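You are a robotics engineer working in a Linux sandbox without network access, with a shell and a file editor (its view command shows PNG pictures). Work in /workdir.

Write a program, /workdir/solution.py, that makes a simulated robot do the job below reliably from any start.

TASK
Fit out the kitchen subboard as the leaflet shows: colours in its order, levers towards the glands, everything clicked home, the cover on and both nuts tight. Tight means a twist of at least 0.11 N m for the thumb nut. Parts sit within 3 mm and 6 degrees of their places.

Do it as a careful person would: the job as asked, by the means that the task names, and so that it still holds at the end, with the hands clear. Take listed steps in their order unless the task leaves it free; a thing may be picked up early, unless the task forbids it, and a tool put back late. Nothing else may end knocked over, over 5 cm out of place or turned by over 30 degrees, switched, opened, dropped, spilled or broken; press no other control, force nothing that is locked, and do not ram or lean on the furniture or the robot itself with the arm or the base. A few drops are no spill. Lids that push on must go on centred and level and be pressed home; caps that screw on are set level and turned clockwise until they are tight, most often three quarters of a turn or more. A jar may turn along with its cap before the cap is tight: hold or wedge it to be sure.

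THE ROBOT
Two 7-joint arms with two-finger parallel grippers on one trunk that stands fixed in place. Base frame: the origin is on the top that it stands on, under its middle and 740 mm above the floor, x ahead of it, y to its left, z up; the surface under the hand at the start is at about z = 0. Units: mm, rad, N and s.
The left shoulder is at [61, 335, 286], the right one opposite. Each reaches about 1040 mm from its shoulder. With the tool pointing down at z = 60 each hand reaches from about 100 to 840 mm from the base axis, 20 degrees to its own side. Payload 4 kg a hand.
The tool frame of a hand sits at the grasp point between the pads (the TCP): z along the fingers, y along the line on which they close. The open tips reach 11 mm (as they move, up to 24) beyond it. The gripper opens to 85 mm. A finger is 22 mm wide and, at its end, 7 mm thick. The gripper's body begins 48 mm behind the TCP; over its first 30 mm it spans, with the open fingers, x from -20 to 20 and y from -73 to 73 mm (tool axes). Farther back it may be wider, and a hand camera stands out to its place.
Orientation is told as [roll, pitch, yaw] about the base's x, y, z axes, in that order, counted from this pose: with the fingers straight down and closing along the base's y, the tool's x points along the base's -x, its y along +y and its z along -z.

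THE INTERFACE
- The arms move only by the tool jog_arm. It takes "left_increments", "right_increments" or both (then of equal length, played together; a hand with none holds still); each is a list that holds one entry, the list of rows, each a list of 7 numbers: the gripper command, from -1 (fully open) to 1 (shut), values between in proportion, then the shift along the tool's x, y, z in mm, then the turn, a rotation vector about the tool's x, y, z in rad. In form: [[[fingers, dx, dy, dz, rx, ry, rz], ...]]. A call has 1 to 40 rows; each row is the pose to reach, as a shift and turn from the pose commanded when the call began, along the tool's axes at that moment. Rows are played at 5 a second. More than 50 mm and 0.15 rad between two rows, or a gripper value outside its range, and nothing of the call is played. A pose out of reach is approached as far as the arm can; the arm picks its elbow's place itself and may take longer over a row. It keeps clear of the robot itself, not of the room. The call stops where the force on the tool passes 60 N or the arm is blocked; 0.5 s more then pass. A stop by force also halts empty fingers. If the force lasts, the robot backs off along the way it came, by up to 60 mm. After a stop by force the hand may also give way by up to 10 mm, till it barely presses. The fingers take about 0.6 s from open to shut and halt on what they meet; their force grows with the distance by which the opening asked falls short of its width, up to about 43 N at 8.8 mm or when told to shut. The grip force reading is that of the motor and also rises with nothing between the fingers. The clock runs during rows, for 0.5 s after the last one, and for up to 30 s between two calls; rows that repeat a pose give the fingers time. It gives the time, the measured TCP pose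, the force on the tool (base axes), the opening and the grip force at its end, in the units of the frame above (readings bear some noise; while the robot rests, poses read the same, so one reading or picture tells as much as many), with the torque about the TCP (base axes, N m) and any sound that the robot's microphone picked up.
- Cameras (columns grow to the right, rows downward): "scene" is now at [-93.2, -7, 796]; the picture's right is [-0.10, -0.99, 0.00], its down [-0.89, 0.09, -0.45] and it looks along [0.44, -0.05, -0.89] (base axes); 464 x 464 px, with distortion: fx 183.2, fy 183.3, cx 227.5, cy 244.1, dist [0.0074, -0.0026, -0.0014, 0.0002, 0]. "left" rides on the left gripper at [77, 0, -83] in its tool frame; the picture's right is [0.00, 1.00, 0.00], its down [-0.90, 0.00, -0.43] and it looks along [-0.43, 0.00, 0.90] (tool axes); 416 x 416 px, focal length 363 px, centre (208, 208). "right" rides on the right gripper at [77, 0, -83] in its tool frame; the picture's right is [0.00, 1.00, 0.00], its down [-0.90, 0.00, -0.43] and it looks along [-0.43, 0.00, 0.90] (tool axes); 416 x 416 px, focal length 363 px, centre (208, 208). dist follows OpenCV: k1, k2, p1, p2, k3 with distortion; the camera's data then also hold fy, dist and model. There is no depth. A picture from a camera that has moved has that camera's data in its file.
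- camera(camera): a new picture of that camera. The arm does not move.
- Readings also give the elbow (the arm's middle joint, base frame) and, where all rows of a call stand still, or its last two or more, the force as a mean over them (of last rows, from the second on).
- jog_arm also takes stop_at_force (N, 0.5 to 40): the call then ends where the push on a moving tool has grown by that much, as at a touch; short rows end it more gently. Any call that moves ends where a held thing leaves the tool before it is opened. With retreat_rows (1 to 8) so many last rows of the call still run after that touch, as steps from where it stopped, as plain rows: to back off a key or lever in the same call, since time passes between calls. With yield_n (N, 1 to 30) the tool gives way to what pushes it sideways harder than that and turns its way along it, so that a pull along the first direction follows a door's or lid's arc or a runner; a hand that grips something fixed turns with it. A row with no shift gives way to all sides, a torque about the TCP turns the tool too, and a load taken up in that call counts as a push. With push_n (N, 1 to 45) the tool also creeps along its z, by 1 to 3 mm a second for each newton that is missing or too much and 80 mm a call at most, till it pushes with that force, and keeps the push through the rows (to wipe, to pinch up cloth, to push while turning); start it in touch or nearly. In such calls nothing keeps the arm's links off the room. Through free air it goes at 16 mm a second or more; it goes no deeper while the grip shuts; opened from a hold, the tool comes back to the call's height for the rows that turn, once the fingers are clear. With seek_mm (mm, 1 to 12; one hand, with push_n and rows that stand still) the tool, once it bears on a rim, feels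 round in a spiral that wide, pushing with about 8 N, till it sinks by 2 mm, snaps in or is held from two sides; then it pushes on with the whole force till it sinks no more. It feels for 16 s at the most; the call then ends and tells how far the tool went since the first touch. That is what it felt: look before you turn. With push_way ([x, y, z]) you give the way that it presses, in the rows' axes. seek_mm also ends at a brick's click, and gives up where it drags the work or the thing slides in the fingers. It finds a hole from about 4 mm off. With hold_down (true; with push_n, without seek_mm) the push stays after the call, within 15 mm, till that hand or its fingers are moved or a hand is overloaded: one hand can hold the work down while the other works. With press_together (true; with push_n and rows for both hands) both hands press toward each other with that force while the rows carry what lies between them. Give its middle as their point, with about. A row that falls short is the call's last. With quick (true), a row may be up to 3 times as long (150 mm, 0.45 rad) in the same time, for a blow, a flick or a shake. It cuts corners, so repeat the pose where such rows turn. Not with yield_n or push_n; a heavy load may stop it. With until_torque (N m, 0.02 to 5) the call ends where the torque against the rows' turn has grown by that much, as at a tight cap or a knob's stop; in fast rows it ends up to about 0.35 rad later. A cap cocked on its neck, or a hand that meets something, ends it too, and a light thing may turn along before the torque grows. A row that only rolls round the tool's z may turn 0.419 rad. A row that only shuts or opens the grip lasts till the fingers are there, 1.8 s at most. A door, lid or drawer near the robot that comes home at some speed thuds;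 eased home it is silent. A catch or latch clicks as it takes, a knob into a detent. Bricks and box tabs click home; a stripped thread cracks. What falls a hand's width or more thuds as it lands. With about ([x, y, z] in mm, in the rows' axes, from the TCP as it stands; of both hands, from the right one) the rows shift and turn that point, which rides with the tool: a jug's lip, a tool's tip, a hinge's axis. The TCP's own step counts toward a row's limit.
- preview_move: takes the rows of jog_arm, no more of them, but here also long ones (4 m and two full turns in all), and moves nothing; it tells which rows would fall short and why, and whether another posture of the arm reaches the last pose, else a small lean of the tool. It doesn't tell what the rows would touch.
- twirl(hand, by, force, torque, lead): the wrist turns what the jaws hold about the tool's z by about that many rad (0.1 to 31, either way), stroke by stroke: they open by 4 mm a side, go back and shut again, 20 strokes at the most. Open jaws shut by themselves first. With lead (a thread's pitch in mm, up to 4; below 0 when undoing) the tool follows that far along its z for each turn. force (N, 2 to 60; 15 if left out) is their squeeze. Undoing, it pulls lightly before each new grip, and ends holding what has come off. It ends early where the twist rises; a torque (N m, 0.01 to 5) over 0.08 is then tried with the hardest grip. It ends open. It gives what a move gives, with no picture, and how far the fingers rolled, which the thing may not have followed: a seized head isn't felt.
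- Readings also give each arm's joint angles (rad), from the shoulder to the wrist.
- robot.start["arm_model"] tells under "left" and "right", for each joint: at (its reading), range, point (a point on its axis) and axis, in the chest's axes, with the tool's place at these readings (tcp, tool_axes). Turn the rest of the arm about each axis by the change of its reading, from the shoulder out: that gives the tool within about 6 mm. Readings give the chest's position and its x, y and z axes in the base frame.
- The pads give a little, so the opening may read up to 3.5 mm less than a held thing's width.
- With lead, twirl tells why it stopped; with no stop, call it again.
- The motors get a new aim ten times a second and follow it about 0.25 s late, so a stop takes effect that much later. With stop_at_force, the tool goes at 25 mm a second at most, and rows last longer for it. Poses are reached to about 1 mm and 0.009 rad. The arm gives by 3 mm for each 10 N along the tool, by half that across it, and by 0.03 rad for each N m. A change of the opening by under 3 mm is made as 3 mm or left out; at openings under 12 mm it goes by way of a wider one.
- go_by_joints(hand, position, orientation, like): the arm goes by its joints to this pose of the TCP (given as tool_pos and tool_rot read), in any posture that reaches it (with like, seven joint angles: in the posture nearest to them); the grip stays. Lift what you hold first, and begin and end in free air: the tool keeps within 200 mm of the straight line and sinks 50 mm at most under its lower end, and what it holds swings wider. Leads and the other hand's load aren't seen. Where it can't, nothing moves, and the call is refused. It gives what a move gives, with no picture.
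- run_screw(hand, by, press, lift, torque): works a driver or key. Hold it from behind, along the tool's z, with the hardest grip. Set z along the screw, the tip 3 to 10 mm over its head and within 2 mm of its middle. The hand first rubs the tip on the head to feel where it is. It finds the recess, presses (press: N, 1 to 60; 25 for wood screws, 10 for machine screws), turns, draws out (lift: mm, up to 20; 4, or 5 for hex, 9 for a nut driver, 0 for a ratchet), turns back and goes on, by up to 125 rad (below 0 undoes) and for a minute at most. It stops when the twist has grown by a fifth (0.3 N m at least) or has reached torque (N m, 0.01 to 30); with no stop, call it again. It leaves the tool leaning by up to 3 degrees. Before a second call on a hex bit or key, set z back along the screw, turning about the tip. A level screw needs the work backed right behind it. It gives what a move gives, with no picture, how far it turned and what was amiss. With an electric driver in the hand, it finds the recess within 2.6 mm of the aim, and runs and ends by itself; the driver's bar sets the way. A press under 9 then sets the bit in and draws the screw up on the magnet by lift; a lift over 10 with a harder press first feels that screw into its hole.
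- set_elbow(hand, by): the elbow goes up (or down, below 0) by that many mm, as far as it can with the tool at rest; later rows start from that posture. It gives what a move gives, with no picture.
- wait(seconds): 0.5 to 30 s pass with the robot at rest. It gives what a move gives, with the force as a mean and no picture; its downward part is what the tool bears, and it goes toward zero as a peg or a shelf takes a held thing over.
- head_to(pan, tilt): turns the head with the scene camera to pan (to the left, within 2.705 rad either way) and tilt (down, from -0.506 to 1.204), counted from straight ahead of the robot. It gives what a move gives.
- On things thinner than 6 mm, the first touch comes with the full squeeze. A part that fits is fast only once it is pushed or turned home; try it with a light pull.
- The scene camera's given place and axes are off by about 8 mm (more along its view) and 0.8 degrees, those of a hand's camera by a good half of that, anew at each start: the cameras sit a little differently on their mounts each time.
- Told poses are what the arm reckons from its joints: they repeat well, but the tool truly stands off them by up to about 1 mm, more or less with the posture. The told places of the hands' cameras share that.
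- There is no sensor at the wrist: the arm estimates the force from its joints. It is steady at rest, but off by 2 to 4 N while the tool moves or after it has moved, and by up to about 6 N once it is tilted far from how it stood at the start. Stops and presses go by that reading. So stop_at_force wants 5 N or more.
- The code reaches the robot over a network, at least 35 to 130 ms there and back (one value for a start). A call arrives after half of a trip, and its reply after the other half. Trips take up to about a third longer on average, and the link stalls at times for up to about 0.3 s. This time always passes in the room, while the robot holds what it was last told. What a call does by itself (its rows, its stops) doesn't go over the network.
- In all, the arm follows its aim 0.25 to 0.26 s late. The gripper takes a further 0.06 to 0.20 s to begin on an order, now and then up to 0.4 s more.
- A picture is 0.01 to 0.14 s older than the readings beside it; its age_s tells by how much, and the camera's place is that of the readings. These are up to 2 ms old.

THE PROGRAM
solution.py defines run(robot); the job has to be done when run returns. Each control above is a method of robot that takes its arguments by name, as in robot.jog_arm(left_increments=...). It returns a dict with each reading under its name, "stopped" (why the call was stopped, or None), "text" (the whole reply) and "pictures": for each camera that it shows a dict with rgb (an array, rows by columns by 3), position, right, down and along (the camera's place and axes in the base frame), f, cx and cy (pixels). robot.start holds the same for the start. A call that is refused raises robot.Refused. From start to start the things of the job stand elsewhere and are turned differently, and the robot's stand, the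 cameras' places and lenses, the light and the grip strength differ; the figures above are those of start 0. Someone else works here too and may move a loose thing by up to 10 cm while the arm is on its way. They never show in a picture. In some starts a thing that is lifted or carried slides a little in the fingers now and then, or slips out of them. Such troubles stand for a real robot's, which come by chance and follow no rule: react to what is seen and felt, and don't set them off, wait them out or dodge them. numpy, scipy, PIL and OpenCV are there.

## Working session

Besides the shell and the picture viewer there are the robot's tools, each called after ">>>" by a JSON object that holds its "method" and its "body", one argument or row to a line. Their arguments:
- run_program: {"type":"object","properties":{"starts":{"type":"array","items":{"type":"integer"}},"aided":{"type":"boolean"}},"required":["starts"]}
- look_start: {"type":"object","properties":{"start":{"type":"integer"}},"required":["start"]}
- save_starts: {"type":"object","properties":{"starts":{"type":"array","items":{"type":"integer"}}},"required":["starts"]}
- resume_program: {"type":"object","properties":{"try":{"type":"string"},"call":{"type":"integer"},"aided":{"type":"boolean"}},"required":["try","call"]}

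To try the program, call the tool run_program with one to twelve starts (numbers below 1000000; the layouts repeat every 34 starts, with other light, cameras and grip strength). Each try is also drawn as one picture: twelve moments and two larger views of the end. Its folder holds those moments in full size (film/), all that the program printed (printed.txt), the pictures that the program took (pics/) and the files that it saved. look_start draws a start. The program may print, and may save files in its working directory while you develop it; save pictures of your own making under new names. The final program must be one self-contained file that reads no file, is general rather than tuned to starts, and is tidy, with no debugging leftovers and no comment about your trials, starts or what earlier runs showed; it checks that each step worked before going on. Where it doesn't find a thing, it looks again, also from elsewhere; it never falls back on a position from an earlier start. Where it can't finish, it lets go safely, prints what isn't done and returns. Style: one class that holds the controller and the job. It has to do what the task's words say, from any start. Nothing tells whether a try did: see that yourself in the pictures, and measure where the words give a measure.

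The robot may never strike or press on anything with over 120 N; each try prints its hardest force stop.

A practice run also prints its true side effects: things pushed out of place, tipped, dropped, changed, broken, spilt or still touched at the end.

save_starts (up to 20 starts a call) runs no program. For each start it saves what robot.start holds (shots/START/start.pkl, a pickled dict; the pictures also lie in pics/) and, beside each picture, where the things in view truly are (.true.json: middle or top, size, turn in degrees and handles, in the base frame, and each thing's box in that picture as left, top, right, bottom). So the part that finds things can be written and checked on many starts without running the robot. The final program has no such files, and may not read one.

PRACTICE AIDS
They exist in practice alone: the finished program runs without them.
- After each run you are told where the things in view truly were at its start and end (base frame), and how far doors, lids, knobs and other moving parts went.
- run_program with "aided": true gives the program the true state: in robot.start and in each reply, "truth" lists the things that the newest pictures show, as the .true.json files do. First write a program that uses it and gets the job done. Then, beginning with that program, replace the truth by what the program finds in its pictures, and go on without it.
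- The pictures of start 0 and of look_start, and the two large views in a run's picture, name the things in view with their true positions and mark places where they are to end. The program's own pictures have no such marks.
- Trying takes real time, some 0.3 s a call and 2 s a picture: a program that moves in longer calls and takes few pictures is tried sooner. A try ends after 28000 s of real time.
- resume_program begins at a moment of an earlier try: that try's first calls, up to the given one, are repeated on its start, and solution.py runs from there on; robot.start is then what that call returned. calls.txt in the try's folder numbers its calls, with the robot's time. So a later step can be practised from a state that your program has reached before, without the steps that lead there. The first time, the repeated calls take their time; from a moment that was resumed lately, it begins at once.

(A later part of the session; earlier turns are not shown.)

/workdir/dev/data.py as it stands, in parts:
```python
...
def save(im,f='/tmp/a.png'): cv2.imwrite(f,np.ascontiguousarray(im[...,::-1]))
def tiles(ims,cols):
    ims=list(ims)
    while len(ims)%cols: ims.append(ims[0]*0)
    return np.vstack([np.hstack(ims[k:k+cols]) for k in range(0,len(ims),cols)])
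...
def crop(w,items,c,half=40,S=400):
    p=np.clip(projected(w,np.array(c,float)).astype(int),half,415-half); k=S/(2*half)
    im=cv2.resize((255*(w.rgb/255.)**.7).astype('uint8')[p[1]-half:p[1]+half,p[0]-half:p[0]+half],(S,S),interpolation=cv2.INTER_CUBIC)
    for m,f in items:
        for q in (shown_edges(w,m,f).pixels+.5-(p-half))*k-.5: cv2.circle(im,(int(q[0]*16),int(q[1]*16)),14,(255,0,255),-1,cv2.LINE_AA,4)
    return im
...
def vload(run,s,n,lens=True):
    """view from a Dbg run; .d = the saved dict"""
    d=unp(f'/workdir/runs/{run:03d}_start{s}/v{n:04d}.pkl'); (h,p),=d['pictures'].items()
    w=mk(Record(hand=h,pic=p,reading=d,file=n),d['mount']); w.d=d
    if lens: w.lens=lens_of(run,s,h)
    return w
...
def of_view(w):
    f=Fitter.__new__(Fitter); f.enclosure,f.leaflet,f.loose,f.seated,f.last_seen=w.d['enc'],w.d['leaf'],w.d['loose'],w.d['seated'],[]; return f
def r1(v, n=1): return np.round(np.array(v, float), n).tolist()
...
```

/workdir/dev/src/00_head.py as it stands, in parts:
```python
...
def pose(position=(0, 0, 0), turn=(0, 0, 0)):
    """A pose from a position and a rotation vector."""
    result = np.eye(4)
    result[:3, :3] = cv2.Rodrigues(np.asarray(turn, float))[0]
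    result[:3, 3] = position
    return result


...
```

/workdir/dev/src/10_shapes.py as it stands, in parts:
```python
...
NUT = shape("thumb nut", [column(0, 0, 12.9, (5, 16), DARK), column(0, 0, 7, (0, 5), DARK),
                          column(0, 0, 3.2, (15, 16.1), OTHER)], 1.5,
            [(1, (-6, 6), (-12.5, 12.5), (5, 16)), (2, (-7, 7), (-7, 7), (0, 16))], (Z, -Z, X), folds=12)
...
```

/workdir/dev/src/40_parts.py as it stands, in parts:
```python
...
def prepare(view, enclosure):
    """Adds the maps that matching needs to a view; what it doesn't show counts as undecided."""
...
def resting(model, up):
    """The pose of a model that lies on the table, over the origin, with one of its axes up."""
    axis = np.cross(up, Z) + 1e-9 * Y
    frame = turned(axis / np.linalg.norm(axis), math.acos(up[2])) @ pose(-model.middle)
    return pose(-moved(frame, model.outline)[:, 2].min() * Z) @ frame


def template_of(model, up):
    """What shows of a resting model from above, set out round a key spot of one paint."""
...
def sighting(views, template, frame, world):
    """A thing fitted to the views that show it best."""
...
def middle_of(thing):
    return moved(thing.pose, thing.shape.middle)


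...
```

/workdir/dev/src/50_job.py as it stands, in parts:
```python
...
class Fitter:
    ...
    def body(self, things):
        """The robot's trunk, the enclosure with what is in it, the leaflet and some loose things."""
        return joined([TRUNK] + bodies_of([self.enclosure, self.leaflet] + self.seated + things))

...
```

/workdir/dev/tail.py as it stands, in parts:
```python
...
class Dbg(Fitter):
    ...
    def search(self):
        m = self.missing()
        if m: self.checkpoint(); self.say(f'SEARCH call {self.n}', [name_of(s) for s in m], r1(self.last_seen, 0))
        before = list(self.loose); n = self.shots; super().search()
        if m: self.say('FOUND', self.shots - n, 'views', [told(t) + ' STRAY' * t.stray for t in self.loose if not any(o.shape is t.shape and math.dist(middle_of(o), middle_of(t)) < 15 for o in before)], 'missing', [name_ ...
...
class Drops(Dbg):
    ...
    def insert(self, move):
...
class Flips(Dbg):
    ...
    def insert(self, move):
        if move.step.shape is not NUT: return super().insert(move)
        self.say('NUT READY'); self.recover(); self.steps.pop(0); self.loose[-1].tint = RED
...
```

```bash
cd /workdir; cat dev/t_gland.py; cat dev/data.py; sed -n 100,129p dev/src/10_shapes.py; sed -n 1,30p dev/src/40_parts.py
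```

```text
import sys,re; sys.path.insert(0,'/workdir/dev')
from data import *
def cases(runs):
  for run in runs:
    for D in sorted(glob.glob(f'/workdir/runs/{run:03d}_start*')):
        s=int(D.split('start')[1]); L=open(D+'/log.txt').read().split('\n'); last=None
        for i,l in enumerate(L):
            if ' picture ' in l: last=int(l.split()[0])
            if l.strip().startswith('again gland') and re.search(r'up\[-?0.0, -?0.0, -?1.0\]',l):
                c=eval(re.search(r'@(\[.*?\])',l)[1]); yaw=float(re.search(r'yaw(-?\d+)',l)[1]); sc=float(re.search(r' s([\d.]+)',l)[1])
                yield run,s,last,np.array(c),math.radians(yaw),sc
if __name__=='__main__':
  rows=[]; T=[template_of(GLAND,Z),template_of(GLAND,-Z)]
  for run,s,n,c,yaw,sc in cases(map(int,sys.argv[1:])):
    w=vload(run,s,n); f=of_view(w); prepare(w,f.enclosure.pose); world=f.body([t for t in f.loose if math.dist(middle_of(t),c)>15])
    R=[sighting([w],t,pose(c*(1,1,0),yaw*Z)@resting(GLAND,u),world) for t,u in zip(T,(Z,-Z))]
    fr=R[0].pose; ys=np.arange(-7,7.1,.5)
    P=moved(fr,grid(ys,np.linspace(-6.5,6.5,14),[20])[:,[1,0,2]])
    prof=cv2.remap(w.colours[...,0],np.float32(projected(w,P)).reshape(len(ys),14,2),None,cv2.INTER_CUBIC).mean(1)
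    rows.append(Record(id=f'{run}/{s}/{n}',up=R[0].score,down=R[1].score/T[1].usual,sc=sc,prof=prof,dist=math.dist(w.camera[:3,3],c),im=crop(w,[],c,int(20*363/math.dist(w.camera[:3,3],c)),130)))
  pickle.dump(rows,open('/tmp/gl.pk','wb'))
  rows.sort(key=lambda r:r.up/(r.down+1e-6))
  print(len(rows))
  for r in rows[:16]: print(r.id,r1([r.up,r.down,r.sc],2),round(r.dist),np.int32(100*r.prof[4:-4]/np.median(r.prof[7:-7])).tolist())
  print(np.percentile([r.up/(r.down+1e-6) for r in rows],[10,25,50,90]))
  save(tiles([np.clip(r.im*1.5,0,255).astype('uint8') for r in rows[:24]],12))
import pickle,glob,json,os,sys,time
for _f in sorted(glob.glob('/workdir/dev/src/*.py')): exec(compile(open(_f).read(),_f,'exec'),globals())
np.set_printoptions(precision=2,suppress=True,linewidth=170)
STARTS=(1,2,5,6,8,9,10,12,13,15,17,18)
def load(s,run='013'):
    D=f'/workdir/runs/{run}_start{s}'; sc=pickle.load(open(D+'/scene.pkl','rb')); V=[];T={}
    for f in sorted(glob.glob(D+'/v*.pkl')):
        d=pickle.load(open(f,'rb')); (h,p),=d['pictures'].items()
        for t in d.get('truth',[]): T[(t['name'],tuple(t['centre']))]=t
        V.append(Record(hand=h,pic=p,reading=d,kind=f[-7:-4],file=f))
    return sc,V,list(T.values())
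def save(im,f='/tmp/a.png'): cv2.imwrite(f,np.ascontiguousarray(im[...,::-1]))
def tiles(ims,cols):
    ims=list(ims)
    while len(ims)%cols: ims.append(ims[0]*0)
    return np.vstack([np.hstack(ims[k:k+cols]) for k in range(0,len(ims),cols)])
def tool_of(r,h):
    tool=pose(r[h+'_tool_pos']);tool[:3,:3]=Rotation.from_euler('xyz',r[h+'_tool_rot']).as_matrix();return tool@TOOL_DOWN
def mk(v,mount=None,bias=np.zeros(3)):
    w=view_of(v.pic); w.tool=pose(bias)@tool_of(v.reading,v.hand); w.hand=v.hand; w.file=v.file
    w.mount=inverse(w.tool)@w.camera if mount is None else mount
    w.camera=w.tool@w.mount; w.colours=np.float32(w.rgb)@OPPONENTS.T
    bodies=[TRUNK]
    for h in SHOULDERS:
        t=tool_of(v.reading,h); hm=hand_model(round(min(85,v.reading[h+'_gripper_width'])))
        el=np.array(v.reading[h+'_elbow']); wr=t[:3,3]-HAND_LENGTH*t[:3,2]
        bodies+=[beam(SHOULDERS[h],el,55),beam(el,wr,50),placed(t,hm.fingers if h==v.hand else hm.body)]
    w.robot=depth_map(w,joined(bodies),3)
    return w
def drawn(view,items,S=2,world=None):
    im=cv2.resize((255*(view.rgb/255.)**.8).astype('uint8'),None,fx=S,fy=S,interpolation=cv2.INTER_CUBIC)
    for m,f,*c in items:
        for p in (shown_edges(view,m,f,world).pixels+.5)*S-.5: cv2.circle(im,(int(p[0]*16),int(p[1]*16)),12,c[0] if c else (255,0,255),-1,cv2.LINE_AA,4)
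    return im
NAMES={'cable gland':(GLAND,None),'board cover':(COVER,None),'red main switch':(MODULE,RED),'black safety module':(MODULE,DARK),'green breaker':(BREAKER,GREEN),'blue breaker':(BREAKER,BLUE),'orange breaker':(BREAKER,ORANGE),'yellow breaker':(BREAKER,YELLOW),'end bracket':(BRACKET,None),'blue neutral bar':(BAR,BLUE),'green earth bar':(BAR,GREEN),'thumb nut':(NUT,None)}
def scene(s):
    f='/tmp/scene%d.pk'%s
    if os.path.exists(f): return pickle.load(open(f,'rb'))
    sc,V,T=load(s); cal=pickle.load(open('/workdir/dev/cal.pk','rb'))[s]
    W=[mk(v,cal[v.hand][0]) for v in V]
    for w,v in zip(W,V): w.kind=v.kind
    r=(cal['left'][1],sc['leaf'],W,T); pickle.dump(r,open(f,'wb')); return r
BYNAME={m.name:m for m in KINDS}
def crop(w,items,c,half=40,S=400):
    p=np.clip(projected(w,np.array(c,float)).astype(int),half,415-half); k=S/(2*half)
    im=cv2.resize((255*(w.rgb/255.)**.7).astype('uint8')[p[1]-half:p[1]+half,p[0]-half:p[0]+half],(S,S),interpolation=cv2.INTER_CUBIC)
    for m,f in items:
        for q in (shown_edges(w,m,f).pixels+.5-(p-half))*k-.5: cv2.circle(im,(int(q[0]*16),int(q[1]*16)),14,(255,0,255),-1,cv2.LINE_AA,4)
    return im
def bestviews(W,c,n,world=None):
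    c=np.array(c,float); return sorted([w for w in W if in_sight(w,c[None],world)[0] and within(w,projected(w,c),25)],key=lambda w:math.dist(w.camera[:3,3],c))[:n]
STATICS = [ENCLOSURE, LEAFLET, *KINDS, *TEMPLATES]
class Un(pickle.Unpickler):
    def persistent_load(self, k): return STATICS[k]
def unp(f): return Un(open(f,'rb')).load()
def vload(run,s,n,lens=True):
    """view from a Dbg run; .d = the saved dict"""
    d=unp(f'/workdir/runs/{run:03d}_start{s}/v{n:04d}.pkl'); (h,p),=d['pictures'].items()
    w=mk(Record(hand=h,pic=p,reading=d,file=n),d['mount']); w.d=d
    if lens: w.lens=lens_of(run,s,h)
    return w
@lru_cache(None)
def lens_of(run,s,h):
    W=[w for w in (vload(run,s,n,False) for n in vlist(run,s)[:14]) if w.hand==h] or [vload(run,s,vlist(run,s)[0],False)]
    return Record(table_tone=np.median(np.vstack([table_tones(w,w.d['enc'].pose,of_view(w).body([])) for w in W]),0))
def vlist(run,s): return [int(f[-8:-4]) for f in sorted(glob.glob(f'/workdir/runs/{run:03d}_start{s}/v*.pkl'))]
class Fake:
    class Refused(Exception): pass
def state(run,s,n):
    f=Fitter.__new__(Fitter); f.robot=Fake(); vars(f).update(unp(f'/workdir/runs/{run:03d}_start{s}/state{n:04d}.pkl')); return f
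def of_view(w):
    f=Fitter.__new__(Fitter); f.enclosure,f.leaflet,f.loose,f.seated,f.last_seen=w.d['enc'],w.d['leaf'],w.d['loose'],w.d['seated'],[]; return f
def r1(v, n=1): return np.round(np.array(v, float), n).tolist()
def told(t):
    m = middle_of(t); return f"{name_of(t)}@{r1(m)} yaw{math.degrees(math.atan2(t.pose[1,0],t.pose[0,0])):.0f} up{r1(t.pose[2,:3],0)} s{getattr(t,'score',0):.2f}"
            [(1, (-6, 6), (-12.5, 12.5), (5, 16)), (2, (-7, 7), (-7, 7), (0, 16))], (Z, -Z, X), folds=12)
LEAFLET = shape("leaflet", [prism([(0, 0), (4, 0), (153, 263), (149, 265)], (-210, 210), WHITE, 0),
                            block(210, (0, 193), (0, 3), WHITE)]
                + [prism([(6, 3), (180, 3), (130, 220)], (x - 1, x + 1), WHITE, 0) for x in (-145, 145)], 10)
KINDS = (COVER, MODULE, BREAKER, BAR, BRACKET, NUT, GLAND)
WALLS = body_of([block((-800, -750), 1500, (-100, 1500), OTHER), block(1500, (480, 530), (-100, 1500), OTHER)])
TABLE_TOP = body_of([block(1500, 1500, (-200, 0), TABLE)])


def leaflet_steps():
    """The parts in the leaflet's order, each with its seat in the enclosure's frame.

    entry: how far over its seat a part is still clear. aside: how far to the right it comes down.
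    early: how far over its seat it may bear at most when it is in line. force: what takes it home.
    """
    def step(model, tint, place, entry, early, force, aside=0.0):
        return Record(shape=model, tint=tint, seat=pose(place), entry=entry, early=early, force=force, aside=aside)

    steps = [step(BAR, tint, (x, 62, 18), 7, 2.4, CLICK_FORCE) for tint, x in HOLDERS.items()]
    steps += [step(GLAND, None, (x, -88.5, 10), 23, 2.8, 25) for x in NOTCHES]
    row = [(MODULE, RED, 36), (MODULE, DARK, 36)]
    row += [(BREAKER, tint, 18) for tint in (GREEN, GREEN, BLUE, BLUE, BLUE, ORANGE, YELLOW, YELLOW)]
    left = -108
    for model, tint, width in row + [(BRACKET, None, 10.5)]:
        steps.append(step(model, tint, (left + width / 2, 0, 6.5), 8, 2.8, CLICK_FORCE, aside=3))
        left += width
    steps.append(step(COVER, None, (0, 0, 30), 19, 2.8, 20))
    return steps + [step(NUT, None, (x, y, 62.5), 12, 5.9, 15) for x, y in STUDS]


GREY_FROM_TABLE = (-0.19, 0.28, 0)
# By paint: hue in degrees, saturation and lightness, then the spreads along, across and in lightness.
PALETTE = {TABLE: (-56, 0.34, -0.2, 0.05, 0.035, 0.5), WHITE: (-56, 0.02, 0.6, 0.06, 0.04, 0.3),
           GREY: (-56, 0.0, -0.1, 0.06, 0.04, 0.3), DARK: (-56, 0.03, -0.85, 0.08, 0.05, 0.35),
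           BRASS: (-75, 0.65, -0.2, 0.15, 0.06, 0.45), RED: (-2, 0.85, -0.3, 0.25, 0.1, 0.5),
           GREEN: (-144, 0.7, -0.2, 0.2, 0.1, 0.5), BLUE: (124, 0.6, -0.1, 0.15, 0.1, 0.5),
           YELLOW: (-84, 0.85, 0.2, 0.3, 0.07, 0.45), ORANGE: (-56, 0.75, 0.1, 0.2, 0.07, 0.45)}
ALIKE = {WHITE: {WHITE: 1, GREY: 0.7}, GREY: {GREY: 1, WHITE: 0.6, DARK: 0.7}, DARK: {DARK: 1, GREY: 0.7},
         BRASS: {BRASS: 1, YELLOW: 1, ORANGE: 0.5}, YELLOW: {YELLOW: 1, BRASS: 1, ORANGE: 0.7},
         STEEL: {WHITE: 1, GREY: 1, BRASS: 0.7, YELLOW: 0.7, DARK: 0.4}}


def raw_tones(view):
    """How much redder and bluer than green each pixel is, and how light."""
    logs = np.log(cv2.GaussianBlur(np.float32(view.rgb), (0, 0), 0.6) + 8)
    return np.dstack([logs[..., 0] - logs[..., 1], logs[..., 2] - logs[..., 1], logs.mean(2)])


def table_tones(view, enclosure, world=None):
    """The raw tones at the places where a view has the table in sight."""
    points = moved(enclosure, grid(np.arange(*TABLE_X, 6), np.arange(*TABLE_Y, 6), [0]))
    return looked_up(raw_tones(view), projected(view, points[in_sight(view, points, world)]))


def tones_of(view, enclosure):
    """How much redder, bluer and lighter than grey each pixel is; the table is the reference."""
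    image, samples = raw_tones(view), table_tones(view, enclosure)
    reference = np.float32([*view.lens.table_tone[:2], np.median(image[..., 2]) - 0.2])
    for reach in (0.15, 0.1, 0.06):
        near = np.linalg.norm(samples[:, :2] - reference[:2], axis=1) < reach
```

```bash
cd /workdir; grep -n -i "nut" runs/025_start46/log.txt | cut -c1-200 | sed -n 1,90p; cat dev/tail.py
```

```text
41:    new thumb nut@[185.0, 240.6, 8.0] yaw16 up[0.0, 0.0, 1.0] s0.56
89:   thumb nut@[185.7, 240.6, 8.2] yaw-4 up[0.0, 0.0, 1.0] s0.58
92:   thumb nut@[113.9, 211.9, 8.2] yaw16 up[0.0, 0.0, 1.0] s0.45
204: PICK right thumb nut@[113.9, 211.9, 8.2] yaw16 up[0.0, 0.0, 1.0] s0.45 w25 tilt 45>45 cost 125 open 41 to [383.0, -193.0, 15.0]
209:    again thumb nut@[112.5, 210.9, 8.2] yaw17 up[0.0, 0.0, 1.0] s0.54 shift [-1.4, -1.0, -0.0]
227: PICK right thumb nut@[386.7, -200.1, 12.9] yaw120 up[1.0, 0.0, 0.0] s1.00 w25 tilt 30>60 cost 137 open 41 to [587.0, -0.0, 18.0]
232:    again thumb nut@[386.6, -199.3, 12.9] yaw-71 up[1.0, -0.0, -0.0] s1.00 shift [-0.1, 0.8, -0.0]
250: PICK left thumb nut@[185.8, 240.4, 8.2] yaw-17 up[0.0, 0.0, 1.0] s0.58 w25 tilt 37>52 cost 129 open 41 to [380.0, -204.0, 15.0]
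257:    again thumb nut@[186.1, 240.9, 8.2] yaw-18 up[0.0, 0.0, 1.0] s0.58 shift [0.3, 0.6, -0.0]
274: PICK left thumb nut@[386.7, -200.1, 12.9] yaw-150 up[1.0, 0.0, 0.0] s1.00 w25 tilt 30>60 cost 137 open 41 to [547.0, 40.0, 18.0]
279:    again thumb nut@[386.0, -200.4, 12.9] yaw170 up[1.0, 0.0, 0.0] s1.00 shift [-0.7, -0.3, -0.0]
295:SEARCH call 209 ['gland', 'gland', 'gland', 'gland', 'thumb nut', 'thumb nut'] [[-18.0, 279.0, 10.0]]
333:FOUND 14 views ['gland@[507.6, 1.0, 5.6] yaw-33 up[-0.0, 1.0, -0.0] s0.59', 'gland@[507.2, -197.0, 5.5] yaw0 up[0.0, 1.0, -0.0] s0.60', 'thumb nut@[587.8, 1.2, 8.0] yaw3 up[-0.0, 0.0, 1.0] s0.51',
626:ATTEMPT call 440 step 18 thumb nut t1180 cpu 206
627: PICK left thumb nut@[547.7, 39.1, 8.0] yaw17 up[0.0, 0.0, 1.0] s0.54 w25 tilt 3>3 cost 15 open 41 SEAT
635:    again thumb nut@[545.8, 39.8, 8.0] yaw20 up[-0.0, 0.0, 1.0] s0.54 shift [-1.9, 0.8, -0.0]
643:NUT READY
653:ATTEMPT call 458 step 19 thumb nut t1226 cpu 208
654: PICK left thumb nut@[587.0, 2.5, 8.0] yaw-153 up[0.0, 0.0, -1.0] s0.54 w25 tilt 0>0 cost 105 open 41 to [427.0, -200.0, 18.0]
658:    again thumb nut@[587.6, 2.4, 8.0] yaw-158 up[0.0, -0.0, -1.0] s0.54 shift [0.6, -0.1, -0.0]
675:ATTEMPT call 472 step 19 thumb nut t1258 cpu 212
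676: PICK left thumb nut@[426.7, -200.1, 8.0] yaw150 up[-0.0, 0.0, -1.0] s1.00 w25 tilt 0>0 cost 106 open 41 to [467.0, 40.0, 18.0]
680:    again thumb nut@[427.2, -200.4, 8.0] yaw149 up[0.0, -0.0, -1.0] s1.00 shift [0.6, -0.2, -0.0]
697:ATTEMPT call 486 step 19 thumb nut t1286 cpu 215
698: PICK left thumb nut@[466.8, 39.9, 8.0] yaw180 up[-0.0, 0.0, -1.0] s1.00 w25 tilt 3>3 cost 110 open 41 to [587.0, -120.0, 18.0]
702:    again thumb nut@[465.6, 40.2, 8.0] yaw172 up[0.0, -0.0, -1.0] s1.00 shift [-1.1, 0.4, -0.0]
719:ATTEMPT call 500 step 19 thumb nut t1324 cpu 219
720: PICK left thumb nut@[586.7, -120.2, 8.0] yaw60 up[-0.0, 0.0, -1.0] s1.00 w25 tilt 3>3 cost 113 open 41 to [307.0, -200.0, 18.0]
724:    again thumb nut@[587.7, -119.7, 8.0] yaw62 up[-0.0, -0.0, -1.0] s1.00 shift [1.0, 0.5, -0.0]
741:ATTEMPT call 514 step 19 thumb nut t1357 cpu 222
742: PICK left thumb nut@[306.7, -200.1, 8.0] yaw-90 up[-0.0, 0.0, -1.0] s1.00 w25 tilt 8>8 cost 114 open 41 to [227.0, 80.0, 18.0]
746:    again thumb nut@[307.5, -199.7, 8.0] yaw-92 up[0.0, -0.0, -1.0] s1.00 shift [0.9, 0.4, -0.0]
763:ATTEMPT call 528 step 19 thumb nut t1396 cpu 226
764: PICK left thumb nut@[226.8, 80.0, 8.0] yaw-150 up[-0.0, 0.0, -1.0] s1.00 w25 tilt 8>8 cost 117 open 41 to [587.0, 40.0, 18.0]
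768:    again thumb nut@[228.2, 79.7, 8.0] yaw-166 up[0.0, 0.0, -1.0] s1.00 shift [1.4, -0.2, -0.0]
785:ATTEMPT call 542 step 19 thumb nut t1427 cpu 231
786: PICK left thumb nut@[586.8, 39.8, 8.0] yaw180 up[-0.0, 0.0, -1.0] s1.00 w25 tilt 3>3 cost 120 open 41 to [507.0, -200.0, 18.0]
790:    again thumb nut@[587.5, 39.1, 8.0] yaw-177 up[0.0, -0.0, -1.0] s1.00 shift [0.7, -0.7, -0.0]
807:ATTEMPT call 556 step 19 thumb nut t1465 cpu 236
808: PICK left thumb nut@[506.7, -200.2, 8.0] yaw-0 up[-0.0, 0.0, -1.0] s1.00 w25 tilt 3>3 cost 129 open 41 to [467.0, 280.0, 18.0]
812:    again thumb nut@[507.1, -199.9, 8.0] yaw1 up[-0.0, 0.0, -1.0] s1.00 shift [0.4, 0.3, -0.0]
830:ATTEMPT call 571 step 19 thumb nut t1509 cpu 241
831: PICK left thumb nut@[466.9, 279.9, 8.0] yaw120 up[-0.0, 0.0, -1.0] s1.00 w25 tilt 0>0 cost 132 open 32.5 to [347.0, 120.0, 18.0]
835:    again thumb nut@[466.6, 281.2, 8.0] yaw124 up[-0.0, 0.0, -1.0] s1.00 shift [-0.3, 1.3, -0.0]
852:ATTEMPT call 585 step 19 thumb nut t1541 cpu 245
853: PICK left thumb nut@[346.8, 119.9, 8.0] yaw-150 up[-0.0, 0.0, -1.0] s1.00 w25 tilt 3>3 cost 126 open 41 to [267.0, -200.0, 18.0]
857:    again thumb nut@[348.0, 120.0, 8.0] yaw-158 up[0.0, -0.0, -1.0] s1.00 shift [1.2, 0.1, -0.0]
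874:ATTEMPT call 599 step 19 thumb nut t1572 cpu 249
875: PICK left thumb nut@[266.7, -200.0, 8.0] yaw180 up[-0.0, 0.0, -1.0] s1.00 w25 tilt 0>0 cost 126 open 41 to [467.0, 440.0, 18.0]
879:    again thumb nut@[266.2, -199.3, 8.0] yaw173 up[-0.0, -0.0, -1.0] s1.00 shift [-0.4, 0.8, -0.0]
897:ATTEMPT call 614 step 19 thumb nut t1607 cpu 253
898: PICK left thumb nut@[467.0, 439.9, 8.0] yaw-30 up[-0.0, 0.0, -1.0] s1.00 w25 tilt 0>0 cost 127 open 41 to [587.0, -40.0, 18.0]
902:    again thumb nut@[467.8, 440.4, 8.0] yaw-29 up[0.0, 0.0, -1.0] s1.00 shift [0.9, 0.5, -0.0]
920:ATTEMPT call 629 step 19 thumb nut t1642 cpu 257
921: PICK right thumb nut@[586.7, -40.2, 8.0] yaw150 up[-0.0, 0.0, -1.0] s1.00 w25 tilt 0>0 cost 129 open 41 to [187.0, 240.0, 18.0]
928:    again thumb nut@[587.2, -40.6, 8.0] yaw150 up[-0.0, -0.0, -1.0] s1.00 shift [0.5, -0.4, -0.0]
945:ATTEMPT call 646 step 19 thumb nut t1691 cpu 261
946: PICK right thumb nut@[186.9, 240.0, 8.0] yaw60 up[-0.0, 0.0, -1.0] s1.00 w25 tilt 0>0 cost 126 open 41 to [587.0, -200.0, 18.0]
950:    again thumb nut@[185.8, 240.1, 8.0] yaw60 up[0.0, -0.0, -1.0] s1.00 shift [-1.1, 0.1, -0.0]
967:ATTEMPT call 660 step 19 thumb nut t1726 cpu 264
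968: PICK right thumb nut@[586.7, -200.2, 8.0] yaw150 up[-0.0, 0.0, -1.0] s1.00 w25 tilt 0>0 cost 128 open 41 to [467.0, 40.0, 18.0]
972:    again thumb nut@[587.6, -200.1, 8.0] yaw146 up[-0.0, -0.0, -1.0] s1.00 shift [0.9, 0.1, -0.0]
989:ATTEMPT call 674 step 19 thumb nut t1759 cpu 268
990: PICK right thumb nut@[466.8, 39.9, 8.0] yaw30 up[-0.0, 0.0, -1.0] s1.00 w25 tilt 0>0 cost 131 open 41 to [227.0, 80.0, 18.0]
994:    again thumb nut@[466.7, 40.7, 8.0] yaw29 up[-0.0, -0.0, -1.0] s1.00 shift [-0.0, 0.8, -0.0]
1011:ATTEMPT call 688 step 19 thumb nut t1793 cpu 272
1012: PICK right thumb nut@[226.8, 80.0, 8.0] yaw180 up[-0.0, 0.0, -1.0] s1.00 w25 tilt 0>0 cost 134 open 41 to [427.0, -160.0, 18.0]
1016:    again thumb nut@[227.1, 79.9, 8.0] yaw177 up[-0.0, -0.0, -1.0] s1.00 shift [0.4, -0.1, -0.0]
1033:ATTEMPT call 702 step 19 thumb nut t1832 cpu 277
1034: PICK right thumb nut@[426.7, -160.1, 8.0] yaw-60 up[-0.0, 0.0, -1.0] s1.00 w25 tilt 3>3 cost 136 open 41 to [467.0, 240.0, 18.0]
1038:    again thumb nut@[426.8, -159.5, 8.0] yaw-58 up[0.0, 0.0, -1.0] s1.00 shift [0.1, 0.6, -0.0]
1055:ATTEMPT call 716 step 19 thumb nut t1871 cpu 281
1056: PICK right thumb nut@[466.9, 239.9, 8.0] yaw90 up[-0.0, 0.0, -1.0] s1.00 w25 tilt 8>8 cost 138 open 41 to [187.0, 360.0, 18.0]
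1060:    again thumb nut@[467.9, 241.2, 8.0] yaw91 up[-0.0, 0.0, -1.0] s1.00 shift [1.1, 1.4, -0.0]
1079:ATTEMPT call 731 step 19 thumb nut t1912 cpu 286
1080: PICK right thumb nut@[186.9, 360.0, 8.0] yaw-120 up[-0.0, 0.0, -1.0] s1.00 w25 tilt 15>15 cost 140 open 41 to [107.0, -120.0, 18.0]
1084:    again thumb nut@[186.1, 360.2, 8.0] yaw-119 up[0.0, 0.0, -1.0] s1.00 shift [-0.8, 0.2, -0.0]


import pickle, time, traceback, os
STATICS = [ENCLOSURE, LEAFLET, *KINDS, *TEMPLATES]
class Pk(pickle.Pickler):
    def persistent_id(self, o):
        if isinstance(o, Record):
            for k, s in enumerate(STATICS):
                if o is s: return k
class Un(pickle.Unpickler):
    def persistent_load(self, k): return STATICS[k]
def r1(v, n=1): return np.round(np.array(v, float), n).tolist()
def told(t):
    m = middle_of(t); return f"{name_of(t)}@{r1(m)} yaw{math.degrees(math.atan2(t.pose[1,0],t.pose[0,0])):.0f} up{r1(t.pose[2,:3],0)} s{getattr(t,'score',0):.2f}"
class Dbg(Fitter):
    n = 0; shots = 0; trouble = 0
    def say(self, *a):
        with open('log.txt', 'a') as f: print(*a, file=f)
    def call(self, control, **a):
        try: r = super().call(control, **a)
        except RuntimeError as e:
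            self.say('   REFUSED', control, str(e.__cause__)[:300]); raise
        self.n += 1
        h = a.get('hand') or ('left' if 'left_increments' in a else 'right' if 'right_increments' in a else None)
        if h:
            o = {k: (r1(v) if isinstance(v, list) else v) for k, v in a.items() if 'incr' not in k and k not in ('hand', 'like', 'orientation', 'position', 'push_way')}
            if 'like' in a: o['dq'] = round(float(abs(np.array(a['like']) - r[h + '_joint angles']).max()), 2)
            rows = a.get(h + '_increments', [[]])[0]
            self.say(f"   {self.n} t{r['clock']:.0f} {h[0]} {control[:3]}", f"{len(rows)}r {r1(rows[-1][1:4])}" if rows else '', o or '', '->', r1(r[h + '_tool_pos']), 'F', r1(r[h + '_wrist_force'], 0), 'w', r[h + '_gripper_width'],
                     *[f"{k}={r[k]}" for k in ('stopped', 'heard', 'fingers rolled') if r.get(k)])
            if control == 'twirl': self.say('     ', r['text'][-200:].replace('\n', ' | '))
            if 'seek_mm' in a: self.say('     ', r['text'][:300].replace('\n', ' | '))
        return r
    def picture(self, arm):
        v = super().picture(arm)
        d = {k: x for k, x in self.reading.items() if k not in ('text', 'arm_model')}
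        d['mount'] = arm.mount; d['held'] = arm.held; d['loose'] = self.loose; d['seated'] = self.seated; d['enc'] = self.enclosure; d['leaf'] = self.leaflet
        with open(f'v{self.n:04d}.pkl', 'wb') as f: Pk(f).dump(d)
        self.say(f'   {self.n} picture', arm.hand); self.shots += 1
        return v
    def checkpoint(self):
        with open(f'state{self.n:04d}.pkl', 'wb') as f: Pk(f).dump({k: v for k, v in vars(self).items() if k not in ('robot', 't0')})
    def survey(self):
        if self.cells is None:
            super().survey()
            self.say('SURVEY', self.reading['clock'], 'pictures', self.shots, 'cpu', round(time.process_time()), 'enc', r1(self.enclosure.pose[:3, 3]), 'missing', [name_of(s) for s in self.missing()])
            for t in self.loose: self.say('  ', told(t))
    def attempt(self, step):
        self.checkpoint()
        self.say(f'ATTEMPT call {self.n} step {20 - len(self.steps)} {name_of(step)} t{self.reading["clock"]:.0f} cpu {time.process_time():.0f}')
        if UNTIL and 20 - len(self.steps) > UNTIL: raise KeyboardInterrupt
        super().attempt(step)
    def pick(self, m):
        tl = lambda t: round(math.degrees(math.acos(min(1, -t[2, 2]))))
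        self.say(' PICK', m.arm.hand, told(m.thing), f'w{m.width} tilt {tl(m.take.tool)}>{tl(m.put.tool)} cost {m.cost:.0f} open {m.take.opening}', 'SEAT' if m.step else 'ROUGH' if m.rough else f'to {r1(m.put.frame[:3,3],0)}')
        super().pick(m)
    def search(self):
        m = self.missing()
        if m: self.checkpoint(); self.say(f'SEARCH call {self.n}', [name_of(s) for s in m], r1(self.last_seen, 0))
        before = list(self.loose); n = self.shots; super().search()
        if m: self.say('FOUND', self.shots - n, 'views', [told(t) + ' STRAY' * t.stray for t in self.loose if not any(o.shape is t.shape and math.dist(middle_of(o), middle_of(t)) < 15 for o in before)], 'missing', [name_of(s) for s in self.missing()])
    def hunt(self, place):
        self.say('  hunt', r1(place, 0), f'cpu {time.process_time():.0f}'); g = super().hunt(place)
        self.say('  hunted', [told(t) for t in self.loose if t.stray], 'weak', [told(t) for t in g], f'cpu {time.process_time():.0f}'); return g
    def inspect(self, thing):
        self.say('  inspect', told(thing)); super().inspect(thing)
    def verified(self, part, views):
        n = self.shots; ok = super().verified(part, views)
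        if self.shots > n or not ok: self.say('VERIFY', self.n, name_of(part), ok, self.shots - n)
        return ok
    def take_stock(self, views, doubted=None):
        before = list(self.loose); super().take_stock(views, doubted)
        if self.cells is not None and len(views) == 1:
            for t in self.loose:
                near = [o for o in before if o.shape is t.shape and math.dist(middle_of(o), middle_of(t)) < 15]
                if not near: self.say('    new', told(t))
                elif near[0] is doubted: self.say('    again', told(t), 'shift', r1(middle_of(t) - middle_of(near[0])))
            for o in before:
                if not any(o.shape is t.shape and math.dist(middle_of(o), middle_of(t)) < 15 for t in self.loose): self.say('    lost', told(o))
    def measure(self, arm):
        before = arm.held.pose; v = super().measure(arm); h = arm.held
        d = h.pose @ inverse(before)
        fr = v.tool @ h.pose; m = moved(fr, h.shape.middle)
        for t in self.reading.get('truth') or []:
            if math.dist(t['centre'], m) < 12: self.say('    truth-est (tool)', r1((np.array(t['centre']) - m) @ v.tool[:3, :3]), 'tilt', t['tilt'], 'est', round(math.degrees(math.acos(min(1, abs(fr[2, 2])))), 1))
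        self.say('    measure shift', r1(moved(h.pose, h.shape.middle) - moved(before, h.shape.middle), 2), 'turn', r1(np.degrees(turn_of(d))), 'support', round(support(matched_edges(v, h.shape, v.tool @ h.pose, 2)), 2))
        return v
    def enclosure_in(self, view, things):
        e = super().enclosure_in(view, things); d = inverse(self.enclosure.pose) @ e
        self.say('    enclosure', r1(d[:3, 3], 2), r1(np.degrees(turn_of(d)), 2)); return e
    def height_over(self, arm, frame):
        h = super().height_over(arm, frame); d = inverse(frame) @ self.tool(arm.hand) @ arm.held.pose
        self.say('    over', r1(d[:3, 3], 2), r1(np.degrees(turn_of(d)))); return h
    def settle(self, arm, frame):
        self.goal = frame; super().settle(arm, frame); self.goal = None
    def follow(self, arm, poses, **o):
        g = getattr(self, 'goal', None)
        if g is not None and arm.held: d = inverse(g) @ self.tool(arm.hand) @ arm.held.pose; self.say('    settle', r1(d[:3, 3]), r1(np.degrees(turn_of(d))))
        return super().follow(arm, poses, **o)
    def note(self, trouble):
        self.say('TROUBLE', trouble); self.trouble += 1
        if not isinstance(trouble, RuntimeError): self.say('  ' + ''.join(traceback.format_tb(trouble.__traceback__))); print('BUG', repr(trouble))
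        self.here = getattr(self, 'here', []) + [len(self.steps)]
        if self.here.count(len(self.steps)) > 6: raise KeyboardInterrupt
class Drops(Dbg):
    dropped = ()
    def insert(self, move):
        s = int(os.getcwd().split('start')[-1]); k = 20 - len(self.steps); rng = np.random.default_rng([s, k])
        if k in self.dropped or rng.random() > (0.6 if move.step.shape in (COVER, NUT, BRACKET) else 0.27): return super().insert(move)
        self.dropped += (k,); arm = move.arm; held = arm.held
        for _ in range(40):
            goal = move.put.loaded[-1].copy(); goal[:2, 3] = (goal[:2, 3] + moved(self.enclosure.pose, (rng.uniform(-200, 200), rng.uniform(-200, 100), 0))[:2]) / 2
            goal = goal @ turned(Z, rng.uniform(-.6, .6)) @ pose(turn=np.r_[rng.uniform(-.15, .15, 2), 0]); goal[2, 3] += rng.uniform(5, 40)
            if roomy(arm.hand, goal[None], self.around(arm))[0] and gaps(self.tall_things(), moved(goal, hand_model(85).sparse)).min() > 25: break
        self.travel(arm, goal); arm.held = None
        self.set_opening(arm, min(85, held.width + 12)); self.follow(arm, [pose(20 * Z) @ arm.aim]); self.say('DROP', self.n, name_of(held)); arm.held = held
        self.set_opening(arm, 0); self.say('NOT DROPPED'); super().insert(move)
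class Flips(Dbg):
    def survey(self):
        super().survey()
        for model, chain in ((GLAND, (Y, -Z)), (GLAND, (Y, -Z)), (GLAND, (Y,)), (NUT, (X, -Z)), (NUT, (X, -Z))):
            try:
                things = [t for t in self.loose if t.shape is model and t.pose[2, 2] > .9 and is_sure(t)]; old = model.ups
                for up in chain:
                    model.ups = (up,); self.spots_tried = []
                    try: move = next(filter(None, (self.staging(model, t, self.arms, GRASPS[model.name]) for t in things)), None)
                    finally: model.ups = old
                    require(move, 'no flip'); self.say('FLIP', self.n); self.pick(move); self.put_down(move); things = self.loose[-1:]
            except TROUBLES as e: self.say('FLIP failed', e); self.recover()
        self.loose = [t for t in self.loose if t.shape not in (GLAND, NUT)]
        self.steps = self.steps[2:6] + self.steps[-2:]; self.say('FLIPPED', self.n)
    def insert(self, move):
        if move.step.shape is not NUT: return super().insert(move)
        self.say('NUT READY'); self.recover(); self.steps.pop(0); self.loose[-1].tint = RED
def run(robot):
    t = time.time()
    if RESUME:
        cls = Drops if 'drops' in PATCH else Dbg; f = cls.__new__(cls); f.robot = robot
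        vars(f).update(Un(open(RESUME, 'rb')).load()); f.reading.update(robot.start)
        exec(PATCH.replace('drops', ''))
    else: f = {'drops': Drops, 'flips': Flips}.get(PATCH, Dbg)(robot)
    try: f.run()
    except KeyboardInterrupt: pass
    except Exception: f.say(traceback.format_exc()); print(traceback.format_exc()[-500:])
    f.checkpoint()
    print('left', len(f.steps), 'troubles', f.trouble, 'calls', f.n, 'pictures', f.shots, 'real', round(time.time() - t), 'cpu', round(time.process_time()))
```

```bash
cd /workdir; export OMP_NUM_THREADS=1; cat > dev/t_nut.py <<'EOF'
import sys,re; sys.path.insert(0,'/workdir/dev')
from data import *
def cases(runs):
  for run in runs:
    for D in sorted(glob.glob(f'/workdir/runs/{run:03d}_start*')):
        s=int(D.split('start')[1]); L=open(D+'/log.txt').read().split('\n'); last=None; flipped=False
        for i,l in enumerate(L):
            if l.startswith('FLIPPED'): flipped=True
            if ' picture ' in l: last=int(l.split()[0])
            if l.strip().startswith('again thumb') and re.search(r'up\[-?0.0, -?0.0, -?1.0\]',l):
                c=eval(re.search(r'@(\[.*?\])',l)[1]); sc=float(re.search(r' s([\d.]+)',l)[1])
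                yield run,s,last,np.array(c),sc,flipped
if __name__=='__main__':
  rows=[]; T=[template_of(NUT,Z),template_of(NUT,-Z)]
  for run,s,n,c,sc,fl in cases(map(int,sys.argv[1:])):
    w=vload(run,s,n); f=of_view(w); prepare(w,f.enclosure.pose); world=f.body([t for t in f.loose if math.dist(middle_of(t),c)>15])
    tr=[t['tilt'] for t in w.d.get('truth') or [] if t['name']=='thumb nut' and math.dist(t['centre'],c)<12]
    R=[sighting([w],t,pose(c*(1,1,0))@resting(NUT,u),world) for t,u in zip(T,(Z,-Z))]
    d=math.dist(w.camera[:3,3],c)
    rows.append(Record(id=f'{run}/{s}/{n}',up=R[0].score,down=R[1].score,sc=sc,tr=tr,fl=fl,dist=d,w=w,c=c,world=world,R=R,im=crop(w,[],c,int(22*363/d),150)))
  for r in rows: r.R=[(x.pose) for x in r.R]; r.w.d=None
  pickle.dump(rows,open('/tmp/nut.pk','wb'))
  rows.sort(key=lambda r:r.up/(r.down+1e-6))
  print(len(rows))
  for r in rows: print(r.id,r1([r.up,r.down,r.up/(r.down+1e-6)],2),round(r.dist),r.tr,r.fl)
  save(tiles([np.clip(r.im*1.6,0,255).astype('uint8') for r in rows[::max(1,len(rows)//40)][:40]],10))
EOF
python3 dev/t_nut.py 25 23 22
```

```text
73
25/46/461 [0.34, 0.45, 0.77] 213 [180] True
25/46/663 [0.35, 0.45, 0.79] 209 [180] True
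25/46/705 [0.33, 0.41, 0.79] 208 [180] True
25/46/559 [0.45, 0.56, 0.8] 212 [180] True
25/46/649 [0.38, 0.44, 0.87] 209 [180] True
25/46/635 [0.39, 0.44, 0.88] 209 [180] True
25/46/475 [0.42, 0.47, 0.88] 212 [180] True
25/46/447 [0.42, 0.46, 0.92] 212 [180] True
25/46/734 [0.41, 0.44, 0.94] 205 [] True
25/46/691 [0.34, 0.36, 0.95] 208 [180] True
25/46/617 [0.46, 0.48, 0.97] 213 [180] True
25/46/574 [0.39, 0.4, 0.97] 213 [180] True
25/46/531 [0.43, 0.44, 0.98] 211 [] True
25/46/677 [0.39, 0.4, 0.98] 209 [180] True
25/46/489 [0.37, 0.38, 0.98] 214 [180] True
25/46/602 [0.37, 0.37, 1.01] 213 [180] True
25/46/503 [0.43, 0.41, 1.03] 214 [180] True
25/46/588 [0.39, 0.37, 1.04] 212 [180] True
25/46/719 [0.4, 0.37, 1.08] 208 [180] True
25/46/517 [0.38, 0.35, 1.08] 211 [180] True
25/46/545 [0.48, 0.44, 1.09] 212 [180] True
22/77/657 [0.46, 0.33, 1.39] 216 [] False
25/51/129 [0.44, 0.3, 1.44] 212 [] False
23/112/687 [0.54, 0.35, 1.54] 229 [] False
25/41/319 [0.49, 0.32, 1.55] 211 [] True
23/104/740 [0.46, 0.29, 1.56] 218 [] False
23/114/639 [0.55, 0.35, 1.58] 221 [] False
25/41/286 [0.41, 0.25, 1.62] 209 [] True
23/104/762 [0.44, 0.26, 1.64] 219 [] False
25/41/61 [0.48, 0.29, 1.66] 230 [] False
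22/72/613 [0.53, 0.32, 1.67] 215 [] False
22/69/623 [0.56, 0.34, 1.68] 220 [] False
23/115/626 [0.59, 0.35, 1.68] 212 [] False
22/68/609 [0.51, 0.3, 1.71] 226 [] False
23/114/804 [0.5, 0.29, 1.71] 211 [] False
23/114/585 [0.51, 0.29, 1.74] 223 [] False
23/113/742 [0.54, 0.31, 1.75] 214 [] False
23/109/665 [0.62, 0.35, 1.76] 209 [] False
25/51/496 [0.53, 0.3, 1.76] 215 [] True
22/77/630 [0.59, 0.33, 1.78] 222 [] False
23/110/679 [0.52, 0.29, 1.78] 219 [] False
25/36/439 [0.53, 0.3, 1.79] 221 [] True
25/46/147 [0.55, 0.31, 1.79] 231 [] False
25/36/404 [0.54, 0.3, 1.8] 228 [] True
23/108/708 [0.61, 0.33, 1.82] 221 [] False
22/73/610 [0.56, 0.31, 1.82] 212 [] False
23/114/637 [0.5, 0.27, 1.83] 233 [] False
22/73/634 [0.5, 0.27, 1.84] 212 [] False
22/71/645 [0.66, 0.36, 1.84] 222 [] False
25/36/100 [0.54, 0.29, 1.84] 231 [] False
23/109/685 [0.6, 0.32, 1.86] 209 [] False
22/68/633 [0.5, 0.26, 1.87] 218 [] False
23/108/693 [0.59, 0.31, 1.88] 225 [] False
22/77/672 [0.6, 0.32, 1.88] 222 [] False
22/84/959 [0.61, 0.32, 1.89] 222 [] False
23/114/602 [0.57, 0.3, 1.9] 210 [] False
22/71/606 [0.63, 0.33, 1.91] 222 [] False
22/69/599 [0.53, 0.28, 1.91] 216 [] False
23/114/657 [0.52, 0.27, 1.95] 210 [] False
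23/110/700 [0.57, 0.29, 1.97] 218 [] False
23/115/650 [0.52, 0.26, 1.98] 218 [] False
23/108/666 [0.57, 0.29, 1.98] 221 [] False
23/112/651 [0.57, 0.28, 2.0] 231 [] False
22/84/938 [0.53, 0.26, 2.02] 223 [] False
22/71/629 [0.59, 0.29, 2.05] 222 [] False
22/72/633 [0.54, 0.26, 2.05] 215 [] False
23/113/762 [0.57, 0.27, 2.08] 215 [] False
22/71/631 [0.57, 0.27, 2.11] 225 [] False
25/51/464 [0.48, 0.22, 2.18] 211 [] True
23/112/673 [0.64, 0.26, 2.48] 240 [] False
25/36/106 [0.55, 0.14, 3.97] 211 [] False
25/41/80 [0.42, 0.1, 4.43] 201 [] False
25/46/182 [0.5, 0.09, 5.28] 201 [] False
```

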